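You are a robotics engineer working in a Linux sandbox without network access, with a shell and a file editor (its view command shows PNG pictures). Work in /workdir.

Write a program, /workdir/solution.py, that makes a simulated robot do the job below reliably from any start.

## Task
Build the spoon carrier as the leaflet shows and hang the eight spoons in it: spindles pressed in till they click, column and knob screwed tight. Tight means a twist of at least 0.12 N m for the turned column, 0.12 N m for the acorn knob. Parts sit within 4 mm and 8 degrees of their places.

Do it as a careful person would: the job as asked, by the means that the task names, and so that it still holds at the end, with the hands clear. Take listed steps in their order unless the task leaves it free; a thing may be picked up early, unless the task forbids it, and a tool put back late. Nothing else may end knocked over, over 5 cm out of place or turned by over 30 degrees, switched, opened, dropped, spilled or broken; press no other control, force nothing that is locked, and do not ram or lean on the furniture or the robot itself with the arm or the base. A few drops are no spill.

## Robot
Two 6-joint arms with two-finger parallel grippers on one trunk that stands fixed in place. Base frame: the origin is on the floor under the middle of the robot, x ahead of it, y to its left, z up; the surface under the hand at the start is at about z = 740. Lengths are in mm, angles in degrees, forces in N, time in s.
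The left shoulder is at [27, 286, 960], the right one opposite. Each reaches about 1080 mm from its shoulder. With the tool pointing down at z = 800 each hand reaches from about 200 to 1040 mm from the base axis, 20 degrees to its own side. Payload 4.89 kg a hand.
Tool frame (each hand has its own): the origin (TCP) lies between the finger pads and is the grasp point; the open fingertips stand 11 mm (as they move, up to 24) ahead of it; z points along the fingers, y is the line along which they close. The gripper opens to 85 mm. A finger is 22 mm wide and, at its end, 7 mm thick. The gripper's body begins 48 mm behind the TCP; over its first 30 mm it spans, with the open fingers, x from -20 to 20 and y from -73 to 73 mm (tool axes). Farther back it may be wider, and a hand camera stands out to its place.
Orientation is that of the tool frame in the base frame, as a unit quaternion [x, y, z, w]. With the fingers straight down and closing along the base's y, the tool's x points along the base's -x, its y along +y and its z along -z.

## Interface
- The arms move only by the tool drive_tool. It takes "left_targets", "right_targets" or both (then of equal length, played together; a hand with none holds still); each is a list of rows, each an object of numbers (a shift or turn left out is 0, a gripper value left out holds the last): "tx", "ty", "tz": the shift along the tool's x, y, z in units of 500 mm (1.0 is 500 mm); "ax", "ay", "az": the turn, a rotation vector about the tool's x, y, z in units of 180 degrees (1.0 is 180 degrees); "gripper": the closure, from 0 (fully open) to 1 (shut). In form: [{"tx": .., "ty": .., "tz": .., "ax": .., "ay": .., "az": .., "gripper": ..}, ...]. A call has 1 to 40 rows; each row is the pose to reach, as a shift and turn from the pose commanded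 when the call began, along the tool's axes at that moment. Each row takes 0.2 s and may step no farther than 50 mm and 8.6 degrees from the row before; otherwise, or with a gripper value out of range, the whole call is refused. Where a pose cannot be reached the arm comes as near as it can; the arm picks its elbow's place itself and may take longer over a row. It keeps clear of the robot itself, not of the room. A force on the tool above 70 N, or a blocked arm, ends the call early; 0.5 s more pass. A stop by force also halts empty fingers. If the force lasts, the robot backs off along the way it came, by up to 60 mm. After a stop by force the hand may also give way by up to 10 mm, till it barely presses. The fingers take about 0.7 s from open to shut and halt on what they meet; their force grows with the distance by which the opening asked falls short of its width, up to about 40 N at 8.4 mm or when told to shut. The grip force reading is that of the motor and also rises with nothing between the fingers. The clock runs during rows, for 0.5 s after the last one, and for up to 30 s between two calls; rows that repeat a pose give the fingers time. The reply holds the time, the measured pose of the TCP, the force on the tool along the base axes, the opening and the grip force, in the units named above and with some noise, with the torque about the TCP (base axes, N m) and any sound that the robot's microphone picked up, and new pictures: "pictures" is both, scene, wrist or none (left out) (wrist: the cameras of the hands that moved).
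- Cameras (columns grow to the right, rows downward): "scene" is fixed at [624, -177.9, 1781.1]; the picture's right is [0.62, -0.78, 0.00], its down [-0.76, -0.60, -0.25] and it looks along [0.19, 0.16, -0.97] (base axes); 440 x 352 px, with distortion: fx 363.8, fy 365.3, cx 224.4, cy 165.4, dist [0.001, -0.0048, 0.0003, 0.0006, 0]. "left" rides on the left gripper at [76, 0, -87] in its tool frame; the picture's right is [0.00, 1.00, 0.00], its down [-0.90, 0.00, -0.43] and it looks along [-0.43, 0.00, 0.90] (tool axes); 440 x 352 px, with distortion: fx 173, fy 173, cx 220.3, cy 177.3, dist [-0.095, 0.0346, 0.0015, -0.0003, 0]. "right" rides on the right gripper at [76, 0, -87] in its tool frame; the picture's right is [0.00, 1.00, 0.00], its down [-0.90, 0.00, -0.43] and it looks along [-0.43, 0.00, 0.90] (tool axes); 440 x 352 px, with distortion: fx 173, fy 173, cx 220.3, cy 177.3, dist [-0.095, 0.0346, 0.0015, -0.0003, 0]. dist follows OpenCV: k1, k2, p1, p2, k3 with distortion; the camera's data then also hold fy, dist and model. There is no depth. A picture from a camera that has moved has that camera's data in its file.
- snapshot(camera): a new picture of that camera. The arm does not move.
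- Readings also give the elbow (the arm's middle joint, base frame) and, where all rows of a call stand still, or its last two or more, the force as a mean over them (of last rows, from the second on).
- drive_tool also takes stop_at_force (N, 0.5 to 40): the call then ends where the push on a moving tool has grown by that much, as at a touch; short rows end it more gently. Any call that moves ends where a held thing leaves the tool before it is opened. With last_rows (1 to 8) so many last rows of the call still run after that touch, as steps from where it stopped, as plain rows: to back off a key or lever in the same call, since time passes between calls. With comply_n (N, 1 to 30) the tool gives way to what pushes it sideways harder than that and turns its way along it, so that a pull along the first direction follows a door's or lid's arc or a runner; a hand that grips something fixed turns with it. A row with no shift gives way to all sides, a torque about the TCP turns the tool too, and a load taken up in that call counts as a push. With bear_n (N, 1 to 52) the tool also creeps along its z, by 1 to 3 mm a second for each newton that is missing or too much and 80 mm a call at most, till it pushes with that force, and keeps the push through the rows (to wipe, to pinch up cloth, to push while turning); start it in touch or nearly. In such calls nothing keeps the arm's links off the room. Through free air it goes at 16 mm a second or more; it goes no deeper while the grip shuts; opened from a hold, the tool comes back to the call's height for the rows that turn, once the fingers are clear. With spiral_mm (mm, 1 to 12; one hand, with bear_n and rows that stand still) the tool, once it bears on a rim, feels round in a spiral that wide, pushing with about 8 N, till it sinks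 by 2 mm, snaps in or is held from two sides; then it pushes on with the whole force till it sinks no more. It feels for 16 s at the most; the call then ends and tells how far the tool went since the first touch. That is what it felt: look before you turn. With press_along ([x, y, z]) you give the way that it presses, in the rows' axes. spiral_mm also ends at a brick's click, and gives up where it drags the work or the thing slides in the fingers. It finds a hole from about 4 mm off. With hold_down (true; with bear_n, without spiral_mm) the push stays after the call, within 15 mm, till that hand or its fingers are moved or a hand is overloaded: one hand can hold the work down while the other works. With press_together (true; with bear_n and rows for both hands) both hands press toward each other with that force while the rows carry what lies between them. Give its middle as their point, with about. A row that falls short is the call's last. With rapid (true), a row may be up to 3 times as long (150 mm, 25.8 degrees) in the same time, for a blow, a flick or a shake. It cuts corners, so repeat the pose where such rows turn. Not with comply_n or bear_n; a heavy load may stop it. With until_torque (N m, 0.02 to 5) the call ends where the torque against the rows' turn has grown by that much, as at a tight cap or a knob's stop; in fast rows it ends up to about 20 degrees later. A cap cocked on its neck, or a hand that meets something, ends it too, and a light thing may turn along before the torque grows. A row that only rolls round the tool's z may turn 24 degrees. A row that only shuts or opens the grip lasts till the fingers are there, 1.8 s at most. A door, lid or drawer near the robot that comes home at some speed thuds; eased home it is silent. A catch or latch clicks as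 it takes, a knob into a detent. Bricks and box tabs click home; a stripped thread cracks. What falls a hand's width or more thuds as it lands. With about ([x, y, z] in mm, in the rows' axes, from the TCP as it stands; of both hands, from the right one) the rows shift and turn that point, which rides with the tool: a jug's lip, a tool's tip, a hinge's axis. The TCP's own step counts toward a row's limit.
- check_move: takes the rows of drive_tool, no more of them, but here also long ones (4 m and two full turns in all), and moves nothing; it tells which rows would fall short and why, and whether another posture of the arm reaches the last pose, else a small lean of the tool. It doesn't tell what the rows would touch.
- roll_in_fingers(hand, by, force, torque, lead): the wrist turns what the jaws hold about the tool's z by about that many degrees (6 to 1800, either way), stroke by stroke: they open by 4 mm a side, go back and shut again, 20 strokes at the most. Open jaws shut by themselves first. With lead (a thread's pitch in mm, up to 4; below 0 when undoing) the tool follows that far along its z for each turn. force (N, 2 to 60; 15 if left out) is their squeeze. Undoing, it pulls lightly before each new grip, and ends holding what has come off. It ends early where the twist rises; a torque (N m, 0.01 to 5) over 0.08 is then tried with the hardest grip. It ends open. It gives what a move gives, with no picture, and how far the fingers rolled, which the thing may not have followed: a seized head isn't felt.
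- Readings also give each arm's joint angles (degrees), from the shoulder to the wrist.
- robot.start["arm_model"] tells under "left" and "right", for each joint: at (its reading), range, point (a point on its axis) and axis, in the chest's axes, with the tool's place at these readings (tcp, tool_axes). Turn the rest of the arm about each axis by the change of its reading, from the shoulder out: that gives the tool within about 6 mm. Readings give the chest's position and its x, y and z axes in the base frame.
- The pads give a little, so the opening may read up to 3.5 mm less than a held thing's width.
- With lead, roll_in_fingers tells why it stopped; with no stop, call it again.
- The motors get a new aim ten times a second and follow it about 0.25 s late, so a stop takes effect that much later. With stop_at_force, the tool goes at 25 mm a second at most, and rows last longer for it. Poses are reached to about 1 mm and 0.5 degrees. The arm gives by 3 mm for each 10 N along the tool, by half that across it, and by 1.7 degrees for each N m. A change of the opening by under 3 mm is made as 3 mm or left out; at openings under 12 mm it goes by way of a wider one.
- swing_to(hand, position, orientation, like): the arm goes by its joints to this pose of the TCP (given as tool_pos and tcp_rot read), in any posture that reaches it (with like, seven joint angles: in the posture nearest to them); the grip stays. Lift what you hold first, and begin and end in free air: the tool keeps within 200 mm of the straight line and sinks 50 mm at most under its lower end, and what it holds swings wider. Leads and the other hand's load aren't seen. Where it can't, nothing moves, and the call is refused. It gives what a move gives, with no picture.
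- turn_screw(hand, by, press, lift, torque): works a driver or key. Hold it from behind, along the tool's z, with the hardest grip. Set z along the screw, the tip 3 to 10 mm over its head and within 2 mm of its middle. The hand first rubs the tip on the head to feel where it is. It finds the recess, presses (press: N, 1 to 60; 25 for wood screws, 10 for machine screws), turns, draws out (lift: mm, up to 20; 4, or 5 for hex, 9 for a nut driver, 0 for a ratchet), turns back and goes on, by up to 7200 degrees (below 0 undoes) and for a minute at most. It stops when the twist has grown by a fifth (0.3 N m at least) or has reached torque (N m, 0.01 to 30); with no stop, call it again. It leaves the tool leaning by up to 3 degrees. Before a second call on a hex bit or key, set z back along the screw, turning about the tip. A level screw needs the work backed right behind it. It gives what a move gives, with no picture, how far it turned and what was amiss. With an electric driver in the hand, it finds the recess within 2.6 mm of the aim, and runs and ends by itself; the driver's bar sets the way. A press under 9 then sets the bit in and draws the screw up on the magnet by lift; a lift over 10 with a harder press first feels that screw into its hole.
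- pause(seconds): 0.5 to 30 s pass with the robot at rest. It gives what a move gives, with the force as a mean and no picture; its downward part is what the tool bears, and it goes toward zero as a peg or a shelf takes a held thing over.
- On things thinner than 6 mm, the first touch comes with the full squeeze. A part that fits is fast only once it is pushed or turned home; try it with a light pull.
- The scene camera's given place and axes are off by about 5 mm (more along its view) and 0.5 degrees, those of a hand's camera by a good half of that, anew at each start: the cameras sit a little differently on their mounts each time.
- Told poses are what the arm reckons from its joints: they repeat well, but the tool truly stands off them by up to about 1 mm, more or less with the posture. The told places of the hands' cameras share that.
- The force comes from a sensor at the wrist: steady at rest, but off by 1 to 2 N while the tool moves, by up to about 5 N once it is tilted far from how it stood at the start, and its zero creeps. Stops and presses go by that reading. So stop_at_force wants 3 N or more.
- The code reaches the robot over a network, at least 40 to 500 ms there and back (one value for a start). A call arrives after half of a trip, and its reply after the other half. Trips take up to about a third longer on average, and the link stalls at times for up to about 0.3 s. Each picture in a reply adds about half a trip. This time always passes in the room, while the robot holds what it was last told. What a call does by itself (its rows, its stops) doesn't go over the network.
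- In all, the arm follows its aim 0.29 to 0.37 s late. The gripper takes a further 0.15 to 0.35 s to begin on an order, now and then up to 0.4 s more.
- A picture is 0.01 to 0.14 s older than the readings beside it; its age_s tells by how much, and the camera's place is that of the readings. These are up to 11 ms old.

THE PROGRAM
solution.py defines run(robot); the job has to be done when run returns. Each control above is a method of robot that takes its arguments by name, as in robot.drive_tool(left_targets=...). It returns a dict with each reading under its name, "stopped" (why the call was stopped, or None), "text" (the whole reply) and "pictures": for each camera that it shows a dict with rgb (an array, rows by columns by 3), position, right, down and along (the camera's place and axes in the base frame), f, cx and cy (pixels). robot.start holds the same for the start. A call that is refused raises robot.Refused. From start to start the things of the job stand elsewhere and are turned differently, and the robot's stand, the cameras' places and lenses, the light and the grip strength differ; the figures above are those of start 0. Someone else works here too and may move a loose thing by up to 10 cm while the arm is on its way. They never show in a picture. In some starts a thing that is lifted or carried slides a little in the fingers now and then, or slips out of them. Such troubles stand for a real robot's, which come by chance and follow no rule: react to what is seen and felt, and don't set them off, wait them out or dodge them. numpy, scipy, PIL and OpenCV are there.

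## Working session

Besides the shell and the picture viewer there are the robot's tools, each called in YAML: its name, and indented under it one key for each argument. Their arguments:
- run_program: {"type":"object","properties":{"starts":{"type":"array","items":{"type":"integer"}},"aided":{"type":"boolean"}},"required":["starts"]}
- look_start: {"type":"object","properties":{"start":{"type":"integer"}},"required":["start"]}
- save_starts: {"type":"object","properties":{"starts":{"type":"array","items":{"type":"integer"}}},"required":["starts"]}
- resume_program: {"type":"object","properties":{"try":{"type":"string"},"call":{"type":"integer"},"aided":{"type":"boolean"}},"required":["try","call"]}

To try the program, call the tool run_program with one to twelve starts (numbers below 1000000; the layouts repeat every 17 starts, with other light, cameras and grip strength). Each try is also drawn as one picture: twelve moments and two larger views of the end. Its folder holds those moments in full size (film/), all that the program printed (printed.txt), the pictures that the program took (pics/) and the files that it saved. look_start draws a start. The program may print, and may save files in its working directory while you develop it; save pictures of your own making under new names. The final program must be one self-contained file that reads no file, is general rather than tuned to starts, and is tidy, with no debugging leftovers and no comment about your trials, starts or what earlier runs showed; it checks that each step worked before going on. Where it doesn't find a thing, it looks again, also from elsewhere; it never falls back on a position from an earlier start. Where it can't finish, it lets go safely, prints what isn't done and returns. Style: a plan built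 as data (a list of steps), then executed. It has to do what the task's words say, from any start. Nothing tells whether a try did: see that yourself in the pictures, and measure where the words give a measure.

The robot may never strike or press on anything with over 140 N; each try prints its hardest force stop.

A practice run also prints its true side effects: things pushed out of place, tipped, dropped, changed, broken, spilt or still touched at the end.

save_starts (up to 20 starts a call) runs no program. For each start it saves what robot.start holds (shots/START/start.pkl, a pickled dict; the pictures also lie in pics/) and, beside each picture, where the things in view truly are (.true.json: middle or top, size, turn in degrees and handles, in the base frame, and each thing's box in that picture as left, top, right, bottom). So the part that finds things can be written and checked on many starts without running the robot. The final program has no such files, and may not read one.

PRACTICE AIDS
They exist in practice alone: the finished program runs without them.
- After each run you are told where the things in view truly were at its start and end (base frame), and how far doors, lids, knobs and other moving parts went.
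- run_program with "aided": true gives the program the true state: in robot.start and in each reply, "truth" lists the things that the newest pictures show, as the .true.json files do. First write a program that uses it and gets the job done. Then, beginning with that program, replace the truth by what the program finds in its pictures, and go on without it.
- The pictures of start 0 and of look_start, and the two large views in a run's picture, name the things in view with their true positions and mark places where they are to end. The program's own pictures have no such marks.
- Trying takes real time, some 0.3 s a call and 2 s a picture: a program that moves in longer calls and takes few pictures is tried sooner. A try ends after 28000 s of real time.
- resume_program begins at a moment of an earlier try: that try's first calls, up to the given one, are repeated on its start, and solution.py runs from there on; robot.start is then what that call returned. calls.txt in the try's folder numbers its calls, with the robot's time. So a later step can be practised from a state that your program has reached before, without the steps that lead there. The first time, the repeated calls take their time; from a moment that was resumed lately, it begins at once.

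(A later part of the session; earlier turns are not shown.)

View /workdir/tmp/m.png

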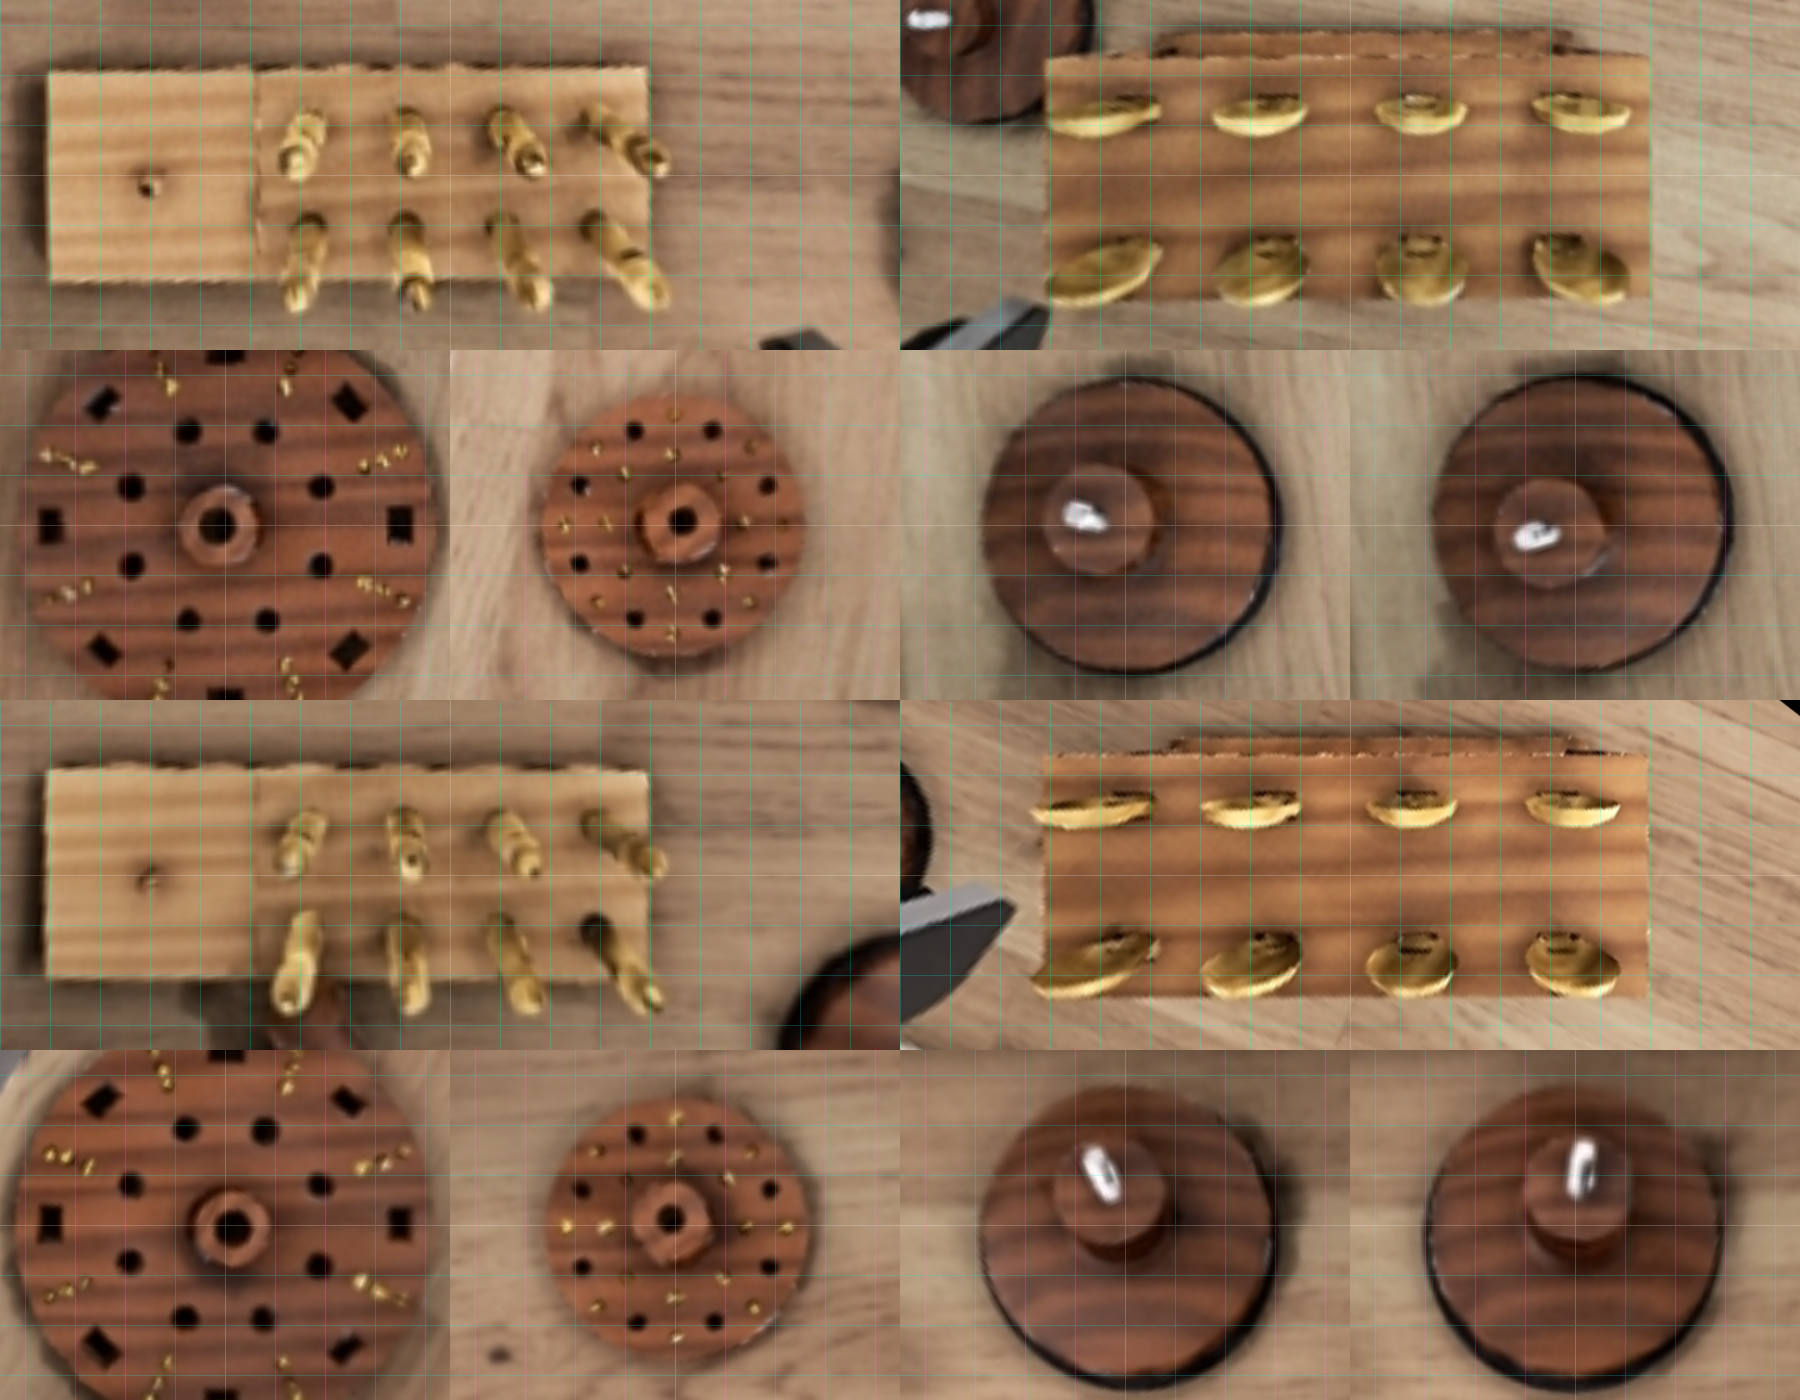

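```bash
cd /workdir && ls && cat build.sh && cat src/a_base.py src/b_robot.py
```

```text
__pycache__
build.sh
cal1.py
crop.py
data.py
dims.py
kin.py
lib0.py
lib1.py
lib2.py
m2.py
m3.py
m4.py
meas.py
mont.py
pics
runs
shots
sol.py
solution.py
src
start0
t1.py
t2.py
tmp
tt.py
cd /workdir; cat src/[a-z]_*.py > sol.py
"""Builds the spoon carrier from its leaflet and hangs the eight spoons in it.

Lengths are in mm, angles in degrees, forces in N. A pose is a 4 x 4 matrix, and
the geometry functions take stacks of poses as well. Each part has its origin at
the middle of its lower end and its z along its axis.
"""
import itertools
from dataclasses import dataclass, field

import cv2
import numpy as np
from scipy.optimize import least_squares
from scipy.spatial import cKDTree
from scipy.spatial.transform import Rotation

TABLE = 740.0
HANDS = {"left": 1.0, "right": -1.0}
X, Y, Z = np.eye(3)
RANDOM = np.random.default_rng(0)


class Trouble(Exception):
    """An attempt went wrong; the step may be tried again."""


# ---------------------------------------------------------------- poses

def norm(v):
    return np.linalg.norm(v, axis=-1)


def unit(v):
    return v / np.maximum(norm(v), 1e-9)[..., None]


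def dot(a, b):
    return (a * b).sum(-1)


def pose(place=(0, 0, 0), axes=np.eye(3)):
    place, axes = np.asarray(place, float), np.asarray(axes, float)
    out = np.zeros(np.broadcast_shapes(place.shape[:-1], axes.shape[:-2]) + (4, 4))
    out[..., :3, :3], out[..., :3, 3], out[..., 3, 3] = axes, place, 1
    return out


def spin(vector):
    """The pose turned by a rotation vector."""
    vector = np.asarray(vector, float)
    axes = Rotation.from_rotvec(np.radians(vector).reshape(-1, 3)).as_matrix()
    return pose(axes=axes.reshape(vector.shape[:-1] + (3, 3)))


def turn(axis, angle):
    return spin(np.multiply.outer(angle, axis))


def shift(axis, length):
    return pose(np.multiply.outer(length, axis))


def inverse(T):
    axes = np.swapaxes(T[..., :3, :3], -1, -2)
    return pose(-(axes @ T[..., :3, 3:])[..., 0], axes)


def at(T):
    return T[..., :3, 3]


def apply(T, points):
    return points @ np.swapaxes(T[..., :3, :3], -1, -2) + T[..., None, :3, 3]


def rotation_vector(T):
    vector = Rotation.from_matrix(T[..., :3, :3].reshape(-1, 3, 3)).as_rotvec(degrees=True)
    return vector.reshape(T.shape[:-2] + (3,))


def bearing(v):
    return np.degrees(np.arctan2(v[..., 1], v[..., 0]))


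def slant(v):
    """The angle between a unit vector and the vertical."""
    return np.degrees(np.arccos(np.clip(v[..., 2], -1, 1)))


def wrap(angle, period=360):
    return (angle + period / 2) % period - period / 2


def grid(*ranges):
    """All combinations of the given values, one array for each range."""
    return [a.ravel() for a in np.meshgrid(*ranges, indexing="ij")]


def ring(radius, height, count=24, start=0.0):
    a = np.radians(start + np.arange(count) * 360 / count)
    return np.stack([radius * np.cos(a), radius * np.sin(a), np.full(count, float(height))], -1)


DOWN = turn(Y, 180)


# ---------------------------------------------------------------- the robot's build

CAMERA = np.array([76.0, 0.0, -87.0])
JOINT_LOW = np.array([-165, -90, 8, -60, 12, -172.0])
JOINT_HIGH = np.array([165, 108, 158, 268, 165, 172.0])


def fingertip(gap):
    """How far the fingertips stand ahead of the TCP."""
    return np.sqrt(57.5 ** 2 - (gap / 2 - 5.5) ** 2) - 33


def corners(xs, ys, zs):
    return np.stack(grid(xs, ys, zs), -1).astype(float)


def finger_pieces(gap):
    """Convex pieces that cover the gripper as its own camera sees it."""
    tip, half = fingertip(gap), gap / 2
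    pad = corners([-11, 11], [half, half + 8], [tip, tip - 38])
    heel = corners([-14, 14], [half + 1, half + 22], [tip - 41, tip - 50])
    links = np.r_[heel, corners([-14, 14], [4, 70], [-62])]
    finger = [pad, np.r_[pad[1::2], heel, corners([-8, 8], [half + 12], [tip - 15])], links]
    return finger + [piece * [1, -1, 1] for piece in finger] + [corners([-20, 20], [-45, 45], [-52, -62])]
```

```bash
cd /workdir && cat src/c_view.py src/d_parts.py src/e_fit.py
```

```text
# ---------------------------------------------------------------- pictures

AREA = (560.0, 1240.0, -720.0, 780.0)


def blur(image, sigma):
    return cv2.GaussianBlur(image, (0, 0), sigma) if sigma > 0.3 else image


def lookup(image, uv):
    """The image's values at pixel positions of any shape; zero outside."""
    flat = np.ascontiguousarray(uv, np.float32).reshape(-1, uv.shape[-2], 2)
    values = cv2.remap(image, flat, None, cv2.INTER_LINEAR)
    return values.reshape(uv.shape[:-1] + image.shape[2:])


def plane(area, height, cell):
    """The points of a level raster: rows along x, columns along y."""
    x, y = np.meshgrid(np.arange(*area[:2], cell), np.arange(*area[2:], cell), indexing="ij")
    return np.stack([x, y, np.full_like(x, height)], -1)


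class View:
    """One picture of a hand camera, as maps of how much each pixel looks like a material."""

    def __init__(self, picture, tool, gap, trim=np.zeros(6), table_colour=None):
        self.picture, self.tool = picture, tool
        self.rgb = picture["rgb"].astype(np.float32)
        self.set_trim(trim)
        fingers = self.silhouette([apply(tool, piece) for piece in finger_pieces(gap)])
        self.open = 1 - cv2.dilate(fingers, np.ones((5, 5) if trim.any() else (13, 13)))
        uv = self.project(plane((640, 1080, -650, 700), TABLE, 10))
        seen = lookup(self.rgb, uv)[lookup(self.open, uv) > 0.9]
        seen = seen / seen.mean(1, keepdims=True).clip(1)
        if table_colour is None:
            table_colour = np.median(seen, 0)
        for _ in range(8):
            alike = seen[norm(seen - table_colour) < 0.06]
            table_colour = np.median(alike, 0) if len(alike) > 30 else table_colour
        self.table_colour = table_colour
        even = self.rgb / table_colour.astype(np.float32)
        grey = even.mean(2)
        light = blur(grey * self.open, 5) / (blur(self.open, 5) + 1e-3) + 10
        red, yellow = (even[..., 0] - even[..., 1]) / light, (even[..., 1] - even[..., 2]) / light
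        bright = grey / light - 1
        self.grey = grey
        self.maps = {
            "walnut": np.clip((red - 0.6 * yellow) / 0.17, -0.3, 1),
            "boxwood": np.clip((yellow - 0.8 * np.abs(red)) / 0.25, -0.3, 1),
            "pine": np.clip((yellow - 0.5 * red + 0.15 * bright) / 0.13, -0.3, 1),
            "cherry": np.clip((red + yellow) / 0.3, -0.3, 1),
            "paper": np.clip(-(red + yellow) / 0.3, 0, 1),
            "brass": np.clip((blur(yellow - 0.5 * red, 0.8) - blur(yellow - 0.5 * red, 3.5)) / 0.12, -0.3, 1.5),
            "table": 1 - np.clip(np.hypot(blur(red, 1), blur(yellow, 1)) / 0.07 - 1.2, 0, 1),
        }

    def set_trim(self, trim):
        """Corrects the camera's told pose by a shift and a turn in its own axes."""
        told = pose(self.picture["position"],
                    np.transpose([self.picture[k] for k in ("right", "down", "along")]))
        self.camera = told @ pose(trim[:3]) @ spin(trim[3:])
        self.eye = at(self.camera)

    def project(self, points):
        p = self.picture
        q = (points - self.eye) @ self.camera[:3, :3]
        depth = np.maximum(q[..., 2], 0.4 * np.hypot(q[..., 0], q[..., 1]) + 1e-6)
        x, y = q[..., 0] / depth, q[..., 1] / depth
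        r2 = x * x + y * y
        k1, k2, p1, p2, k3 = p["dist"]
        gain = np.maximum(1 + r2 * (k1 + r2 * (k2 + r2 * k3)), 0.7)
        return np.stack([p["cx"] + p["f"] * (x * gain + 2 * p1 * x * y + p2 * (r2 + 2 * x * x)),
                         p["cy"] + p["fy"] * (y * gain + 2 * p2 * x * y + p1 * (r2 + 2 * y * y))], -1)

    def silhouette(self, pieces, zoom=1):
        mask = np.zeros(np.multiply(self.rgb.shape[:2], zoom), np.float32)
        for piece in pieces:
            corners = ((self.project(piece) + 0.5) * zoom - 0.5) * 16
            cv2.fillConvexPoly(mask, cv2.convexHull(corners.round().astype(np.int32)), 1, shift=4)
        return mask

    def outline(self, pieces):
        """Samples of a body's outline: the body's point, the pixels from it to the edge, the edge's normal."""
        zoom = 3
        mask = self.silhouette(pieces, zoom).astype(np.uint8)
        points, pixels, normals = np.concatenate(pieces), [np.zeros((0, 2))], [np.zeros((0, 2))]
        loops = [c[:, 0] for c in cv2.findContours(mask, cv2.RETR_EXTERNAL, cv2.CHAIN_APPROX_NONE)[0]]
        stride = max(3, sum(map(len, loops)) // 140)
        for loop in loops:
            along = unit(np.roll(loop, -4, 0) - np.roll(loop, 4, 0))[::stride]
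            pixels.append((loop[::stride] + 0.5) / zoom - 0.5)
            normals.append(along[:, ::-1] * [-1, 1])
        pixels, normals = np.concatenate(pixels), np.concatenate(normals)
        projected = self.project(points)
        nearest = cKDTree(projected).query(pixels)[1]
        return points[nearest], pixels - projected[nearest], normals


def calibrate(views):
    """Finds how a hand camera sits on its mount: the table's grain must coincide in all its views."""
    cell, tile, search = 2.0, 32, 8
    raster = plane(AREA, TABLE, cell)
    trim = np.zeros(6)
    for _ in range(2):
        grains = []
        for view in views:
            view.set_trim(trim)
            uv = view.project(raster)
            steep = unit(view.eye - raster)[..., 2] > 0.62
            bare = (lookup(view.maps["table"] * view.open, uv) > 0.7) & steep
            bare = cv2.erode(bare.astype(np.float32), np.ones((5, 5)))
            shade = np.log(lookup(view.grey, uv) + 10)
            grain = blur(shade, 0.9) - blur(shade * bare, 3.5) / (blur(bare, 3.5) + 1e-4)
            grains.append((np.tanh(grain / 0.04) * bare, bare))
        matches = []
        corners = grid(*[np.arange(search, n - tile - search, tile * 3 // 4) for n in raster.shape[:2]])
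        for (a, b), (i, j) in itertools.product(itertools.combinations(range(len(views)), 2), zip(*corners)):
            patch = np.s_[i:i + tile, j:j + tile]
            if (grains[a][1][patch] * grains[b][1][patch]).mean() < 0.6:
                continue
            around = grains[b][0][i - search:i + tile + search, j - search:j + tile + search]
            likeness = cv2.matchTemplate(around, grains[a][0][patch], cv2.TM_CCOEFF_NORMED)
            _, best, _, (col, row) = cv2.minMaxLoc(likeness)
            if best < 0.5 or not (0 < row < 2 * search and 0 < col < 2 * search):
                continue
            c = likeness[row - 1:row + 2, col - 1:col + 2]
            cross = (c[0, 2] + c[2, 0] - c[0, 0] - c[2, 2]) / 4
            curve = np.array([[2 * best - c[0, 1] - c[2, 1], cross], [cross, 2 * best - c[1, 0] - c[1, 2]]])
            if np.linalg.eigvalsh(curve)[0] < 0.005:
                continue
            offset = np.linalg.solve(curve, [(c[2, 1] - c[0, 1]) / 2, (c[1, 2] - c[1, 0]) / 2])
            middle = raster[i + tile // 2, j + tile // 2]
            other = middle + np.append(offset + [row - search, col - search], 0) * cell
            matches.append((a, b, middle, other, np.linalg.cholesky(curve / (1.1 - best)).T))
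        if len(matches) < 25:
            raise Trouble("too little of the table was seen to calibrate a camera")
        first, second, here, there, weight = map(np.array, zip(*matches))
        cameras = np.array([view.camera for view in views])
        told = cameras @ inverse(pose(trim[:3]) @ spin(trim[3:]))
        rays = [apply(inverse(cameras[k]), p[:, None])[:, 0] for k, p in ((first, here), (second, there))]

        def mismatch(guess):
            ends = []
            for k, ray in zip((first, second), rays):
                camera = (told @ pose(guess[:3]) @ spin(guess[3:]))[k]
                way = (camera[:, :3, :3] @ ray[..., None])[..., 0]
                ends.append(at(camera) + way * ((TABLE - at(camera)[:, 2]) / way[:, 2])[:, None])
            return np.r_[(weight @ (ends[0] - ends[1])[:, :2, None]).ravel(), guess * ([0.1] * 3 + [1] * 3)]

        solved = least_squares(mismatch, trim, loss="cauchy", f_scale=0.5)
        trim = solved.x
    for view in views:
        view.set_trim(trim)
    calibrate.info = (len(matches), np.median(np.abs(solved.fun)))
    return trim


# ---------------------------------------------------------------- the things

@dataclass
class Layer:
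    """What is seen of one material: the outline of convex pieces, or small spots."""
    material: str
    pieces: list = field(default_factory=list)
    spots: np.ndarray = None
    weight: float = 1.0


def lathe(*profile):
    """The convex pieces of a turned body from its (height, radius) pairs."""
    count = int(max(16, 0.7 * max(r for _, r in profile)))
    return [np.concatenate([ring(r, s, count) for s, r in np.linspace(a, b, 2 + int(abs(b[0] - a[0]) / 12))])
            for a, b in zip(profile, profile[1:])]


def slab(xs, ys, zs):
    """A box as one convex piece, with points along its edges."""
    limits = (xs, ys, zs)
    return [np.concatenate([corners(*[np.linspace(*r, 2 + int((r[1] - r[0]) / 10)) if i == k else r
                                      for i, r in enumerate(limits)]) for k in range(3)])]


# ---------------------------------------------------------------- finding and measuring

def fit(layers, start, views, spread, about=None, firmness=0.004):
    """Moves a model till its outlines and studs lie on the pictures; returns its pose and a score.

    spread holds the uncertainty of the three shifts and three turns in the frame about.
    """
    about = pose(at(start)) if about is None else about
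    spread = np.array(spread, float)
    free = spread > 0
    mean, cover = np.zeros(free.sum()), np.eye(free.sum())

    def poses(guesses):
        full = np.zeros((len(guesses), 6))
        full[:, free] = guesses * spread[free]
        return about @ pose(full[:, :3]) @ spin(full[:, 3:]) @ inverse(about) @ start

    for sigma, reach in ((2.2, 2.4), (1.2, 1.5), (0.7, 1.1)):
        now, probes = poses(mean[None])[0], []
        for view, layer in itertools.product(views, layers):
            if layer.pieces:
                points, offsets, normals = view.outline([apply(now, piece) for piece in layer.pieces])
            else:
                points, offsets, normals = apply(now, layer.spots), np.zeros((len(layer.spots), 2)), None
            seen = lookup(view.open, (view.project(points) + offsets)[None])[0] > 0.9 if len(points) else []
            if np.sum(seen) >= 4:
                probes.append((view, blur(view.maps[layer.material], sigma if layer.pieces else sigma - 0.6),
                               apply(inverse(now), points[seen]), offsets[seen],
                               None if normals is None else normals[seen] * reach,
                               layer.weight * np.mean(seen)))
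        if not probes:
            return start, 0.0

        def score(guesses):
            total, candidates = 0, poses(guesses)
            for view, image, points, offsets, across, weight in probes:
                uv = view.project(apply(candidates, points)) + offsets
                value = lookup(image, uv) if across is None else lookup(image, uv - across) - lookup(image, uv + across)
                total = total + weight * value.mean(1)
            return total / sum(probe[-1] for probe in probes)

        for _ in range(6):
            guesses = RANDOM.multivariate_normal(mean, cover, 50 * len(mean))
            best = guesses[np.argsort(firmness * dot(guesses, guesses) - score(guesses))[:6 * len(mean)]]
            cover = 0.3 * cover + 0.7 * (best - mean).T @ (best - mean) / len(best)
            mean = best.mean(0)
        cover = 2 * cover + 0.002 * np.eye(len(mean))
    return poses(mean[None])[0], float(score(mean[None])[0])
```

```bash
cd /workdir && cat kin.py lib2.py tt.py data.py t1.py dims.py t2.py; python3 tt.py
```

```text
import numpy as np
SIDE={'left':1.,'right':-1.}
Z=np.array([0,0,1.])
def ik(h,p,R,flip=1):
    s=SIDE[h]; p=np.asarray(p,float); zt=R[...,:,2]; xt=R[...,:,0]
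    C=p-242*zt-np.array([60,420*s,960.])
    d=np.hypot(C[...,0],C[...,1])
    phi=np.arctan2(C[...,1],C[...,0])+s*np.arcsin(np.clip(134/d,-1,1))
    r=np.stack([np.cos(phi),np.sin(phi),0*phi],-1); n=np.stack([-np.sin(phi),np.cos(phi),0*phi],-1)
    w=np.cross(zt,n); c=np.linalg.norm(w,axis=-1); w=flip*w/np.maximum(c,1e-9)[...,None]
    delta=np.arctan2((zt*n).sum(-1),flip*c)
    W=C-100*w; a=(W*r).sum(-1); b=W[...,2]; L=np.hypot(a,b)
    el=np.arccos(np.clip((L*L-425**2-392**2)/(2*425*392),-1,1))
    q2=np.arctan2(a,b)-np.arctan2(392*np.sin(el),425+392*np.cos(el))
    beta=np.arctan2((w*r).sum(-1),w[...,2])
    q5=(np.degrees(q2+el-beta)+90+76)%360-76
    q7=-s*np.arctan2((np.cross(-w,xt)*zt).sum(-1),(-w*xt).sum(-1))
    q=np.stack([-s*np.degrees(phi),np.degrees(q2),np.degrees(el),q5,90+s*np.degrees(delta),np.degrees(q7)],-1)
    return q,817-L
from lib1 import *
import lib1
class Bot(lib1.Bot):
    def go(s,h,*w,**kw):
        s.cmd[h]=s.pose(h); return super().go(h,*w,**kw)
    def by(s,h,d,**kw):
        p,R=s.pose(h); return s.go(h,(p+np.array(d),R),**kw)
    def stay(s,h,n=1,gap=None,what='stay',**kw):
        s.cmd[h]=s.pose(h); return s.play(h,[s.cmd[h]]*n,gap,what,**kw)
    def grip(s,h,gap,n=1,**kw): return s.stay(h,n,gap,f'grip{gap}',**kw)
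    def T(s,name): return [t for t in s.truth if name in t['name']]
import json,numpy as np
def truth(i):
    T={}
    for c in ('scene','left','right'):
        for t in json.load(open(f'/workdir/shots/{i}/pics/000_{c}.true.json'))['things']:
            L=T.setdefault(t['name'],[])
            if not any(u['centre']==t['centre'] for u in L): L.append(t)
    return T
if __name__=='__main__':
  for i in range(17):
    T=truth(i); s=f'{i:2d} '
    for n in ('round foot','slotted wheel','small wheel','turned column','acorn knob'):
        t=T.get(n,[None])[0]
        s+=f"{n.split()[-1][:4]}{[int(x) for x in t['centre']]}{int(t['yaw']) if n[0] in 'ta' else ''}{'/%d'%t['tilt'] if n[0] in 'ta' else ''} " if t else n+'? '
    for n in ('boxwood spoon','turned spindle'):
        L=T.get(n,[]); s+=f"{n.split()[-1][:4]}{len(L)}{np.mean([t['centre'][:2] for t in L],0).astype(int)}{int(L[0]['yaw'])} "
    print(s, [n for n in T if n.split()[-1] not in ('foot','wheel','column','knob','spoon','spindle')])
import glob,pickle,json,numpy as np
from tt import truth
def rdir(i): return glob.glob(f'/workdir/runs/02[234]_start{17+i}')[0]
def pics(i,pat='?s?'): return {f.split('/')[-1][:-4]:pickle.load(open(f,'rb')) for f in sorted(glob.glob(f'{rdir(i)}/{pat}.pkl'))}
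def tru(i):
    T={k:v for k,v in truth(i).items()}
    return T
from sol import *
from data import *
import time
np.set_printoptions(precision=2,suppress=True,linewidth=150)
def mkview(d,h,**kw):
    s=d['state'];return View(d['pic'],pose(s[h+'_tool_pos'],Rotation.from_quat(s[h+'_tcp_rot']).as_matrix()),s[h+'_finger_gap'],**kw)
if __name__=='__main__':
    out={}
    for i in range(17):
        for h in HANDS:
            V=[mkview(d,h) for d in pics(i,h[0]+'s?').values()]
            t=time.time();tr=calibrate(V);t=time.time()-t
            out[i,h]=tr
            print(i,h[0],tr,calibrate.info[0],round(calibrate.info[1],2),'alt',calibrate(V[:3])-tr,f'{t:.1f}s',np.ptp([v.table_colour for v in V],axis=0))
    pickle.dump(out,open('tmp/trims.pkl','wb'))
    ims=[]
    for f,h in (('022_start17/ls0','left'),('021_start4/d1','right'),('015_start4/q0','left'),('019_start4/w1','left')):
        v=mkview(pickle.load(open(f'runs/{f}.pkl','rb')),h);im=v.picture['rgb'][...,::-1].copy()
        cv2.drawContours(im,cv2.findContours((v.open<.5).astype(np.uint8),1,1)[0],-1,(0,0,255));ims.append(im)
    cv2.imwrite('tmp/m.png',np.hstack(ims))
from t1 import *
import sys
from scipy.optimize import minimize
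def views(i):
    out={}
    for h in HANDS:
        D=pics(i,h[0]+'*')
        V=[mkview(d,h) for n,d in D.items()]
        tr=calibrate(V); col=np.median([v.table_colour for v in V],0)
        for n,d in D.items(): out[n]=mkview(d,h,trim=tr,table_colour=col)
        out[h]=tr,col
    return out
def cache(i):
    T=pickle.load(open('/workdir/tmp/trims2.pkl','rb'))
    return {n:mkview(d,h,trim=T[i,h][0],table_colour=T[i,h][1]) for h in HANDS for n,d in pics(i,h[0]+'*').items()}
def draw(v,layers,T,half=70,k=3):
    im=cv2.resize(v.picture['rgb'][...,::-1],None,fx=k,fy=k,interpolation=cv2.INTER_CUBIC);al=[]
    for L in layers:
        if L.pieces: P,o,n=v.outline([apply(T,p) for p in L.pieces]);uv=v.project(P)+o
        else: uv=v.project(apply(T,L.spots))
        al.append(uv)
        for u in ((uv+.5)*k-.5).round().astype(int): cv2.circle(im,tuple(map(int,u)),1,(255,255,0) if L.pieces else (255,0,0),-1)
    al=np.concatenate(al);c=((al.min(0)+al.max(0))/2*k).astype(int) if len(al) else np.array([220,176])*k
    im=np.pad(im,((half*k,)*2,(half*k,)*2,(0,0)));return im[c[1]:c[1]+2*half*k,c[0]:c[0]+2*half*k]
def sheet(ims,cols):
    ims=list(ims)
    while len(ims)%cols: ims.append(ims[0]*0)
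    cv2.imwrite('/workdir/tmp/m.png',np.vstack([np.hstack(ims[i:i+cols]) for i in range(0,len(ims),cols)]))
if __name__=='__main__':
    T={};old=pickle.load(open('tmp/trims.pkl','rb'))
    for i in range(17):
        v=views(i)
        for h in HANDS: T[i,h]=v[h]
    print(np.std([T[k][0]-old[k] for k in T],0),np.mean([T[k][0] for k in T],0))
    pickle.dump(T,open('tmp/trims2.pkl','wb'))
from dims import *
def place(T,n,k=0): t=T[n][k];return pose([*t['centre'][:2],740])@turn(Z,t['yaw'])
def rackpose(T): return pose([*np.mean([t['centre'][:2] for t in T['boxwood spoon']],0),740])@turn(Z,T['boxwood spoon'][0]['yaw'])
def blockpose(T): return pose([*np.mean([t['centre'][:2] for t in T['turned spindle']],0),740])@turn(Z,T['turned spindle'][0]['yaw'])@pose([19,21,0])
if __name__=='__main__':
  ims=[]
  def ortho(v,T,z,hx,hy,res):
    P=apply(T,plane((-hy,hy,-hx,hx),z,res)[...,[1,0,2]].reshape(-1,3)).reshape(int(2*hy/res),-1,3)
    im=lookup(v.rgb,v.project(P))[...,::-1].astype(np.uint8).copy();ov=im.copy()
    for x in range(-200,200,20):
        cv2.line(ov,(int((x+hx)/res),0),(int((x+hx)/res),999),(255,255,0 if x else 255));cv2.line(ov,(0,int((x+hy)/res)),(1999,int((x+hy)/res)),(255,255,0 if x else 255))
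    return cv2.addWeighted(im,.8,ov,.2,0)
  for i in (3,10):
    V=cache(i);T=tru(i)
    ims+=[ortho(V['l_spindle0'],blockpose(T),15,180,70,.4),ortho(V['r_spoon0'],rackpose(T),108,180,70,.4)]
    ims+=[np.hstack([ortho(V['l_slotted0'],place(T,'slotted wheel'),10,90,70,.4),ortho(V['l_small0'],place(T,'small wheel'),10,90,70,.4)]),np.hstack([ortho(V[k],place(T,'round foot'),z,90,70,.4) for k,z in zip([k for k in V if 'foot' in k],(15,15))])]
  sheet(ims,2)
 0 foot[889, -42, 766] whee[749, 339, 751] whee[715, 21, 751] colu[987, 207, 755]155/90 knob[976, -257, 753]-86/90 spoo8[ 841 -269]-101 spin3[907 262]-98  []
 1 foot[844, -57, 766] whee[726, 386, 751] whee[694, 228, 751] colu[925, 119, 755]-171/90 knob[976, -137, 753]142/90 spoo8[ 801 -310]-89 spin3[896 264]-117  []
 2 foot[712, -194, 766] whee[718, 458, 751] whee[860, 64, 751] colu[643, 275, 755]71/90 knob[737, 163, 753]75/90 spoo8[ 896 -183]-71 spin3[860 339]-93  []
 3 foot[899, -79, 766] whee[720, 287, 751] whee[704, 13, 751] colu[1019, 22, 755]-76/90 knob[706, -172, 753]-148/90 spoo8[ 917 -310]-101 spin3[857 195]-92  []
 4 foot[697, -8, 766] whee[724, 386, 751] whee[674, 215, 751] colu[775, 176, 755]37/90 knob[748, -257, 753]16/90 spoo8[890 -84]-102 spin3[914 313]-97  []
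 5 foot[927, -17, 766] whee[745, 382, 751] whee[763, 3, 751] colu[912, 408, 755]81/90 knob[724, 228, 753]84/90 spoo8[ 804 -249]-63 spin3[867 237]-99  []
 6 foot[910, -124, 766] whee[734, 329, 751] whee[734, -14, 751] colu[1006, 6, 755]50/90 knob[678, -404, 753]133/90 spoo8[ 902 -357]-104 spin3[877 152]-89  []
 7 foot[848, 12, 766] whee[722, 309, 751] whee[698, -31, 751] colu[756, 137, 755]-3/90 knob[884, -95, 753]161/90 spoo8[ 825 -277]-75 spin3[902 258]-97  []
 8 foot[947, 19, 766] whee[717, 314, 751] whee[715, 41, 751] colu[1004, 239, 755]-24/90 knob[737, -75, 753]-42/90 spoo8[ 829 -268]-71 spin3[901 226]-94  []
 9 foot[965, 71, 766] whee[744, 456, 751] whee[715, 216, 751] colu[769, 145, 755]67/90 knob[922, -169, 753]87/90 spoo8[ 800 -166]-93 spin3[902 281]-84  []
10 foot[984, 77, 766] whee[706, 317, 751] whee[772, 79, 751] colu[1016, 288, 770]-70/91 knob[709, -126, 753]-157/90 spoo8[ 853 -222]-113 spin3[877 296]-91  []
11 foot[687, -292, 766] whee[729, 429, 751] whee[722, 149, 751] colu[965, 50, 755]30/90 knob[829, -26, 753]-174/90 spoo8[ 879 -272]-82 spin3[890 238]-98  []
12 foot[886, 68, 766] whee[701, 472, 751] whee[697, 217, 751] colu[1059, 303, 755]140/90 knob[980, -101, 753]-42/90 spoo8[ 830 -214]-107 spin3[884 327]-89  []
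13 foot[776, 86, 766] whee[703, 564, 751] whee[751, 260, 751] colu[909, 482, 761]30/86 knob[925, 23, 753]-54/90 spoo8[ 853 -182]-72 spin3[880 320]-96  []
14 foot[998, -7, 766] whee[721, 444, 751] whee[737, 215, 751] colu[859, 143, 755]-155/90 knob[730, 101, 753]-153/90 spoo8[ 755 -157]-57 spin3[879 303]-89  []
15 foot[904, 106, 766] whee[708, 500, 751] whee[700, 116, 751] colu[706, 381, 756]-158/98 knob[797, -336, 753]-58/90 spoo8[ 882 -135]-107 spin3[859 361]-103  []
16 foot[715, -196, 766] whee[706, 359, 751] whee[680, 125, 751] colu[855, 353, 771]129/90 knob[871, -120, 753]-69/90 spoo8[ 856 -317]-90 spin3[894 263]-81  []
```

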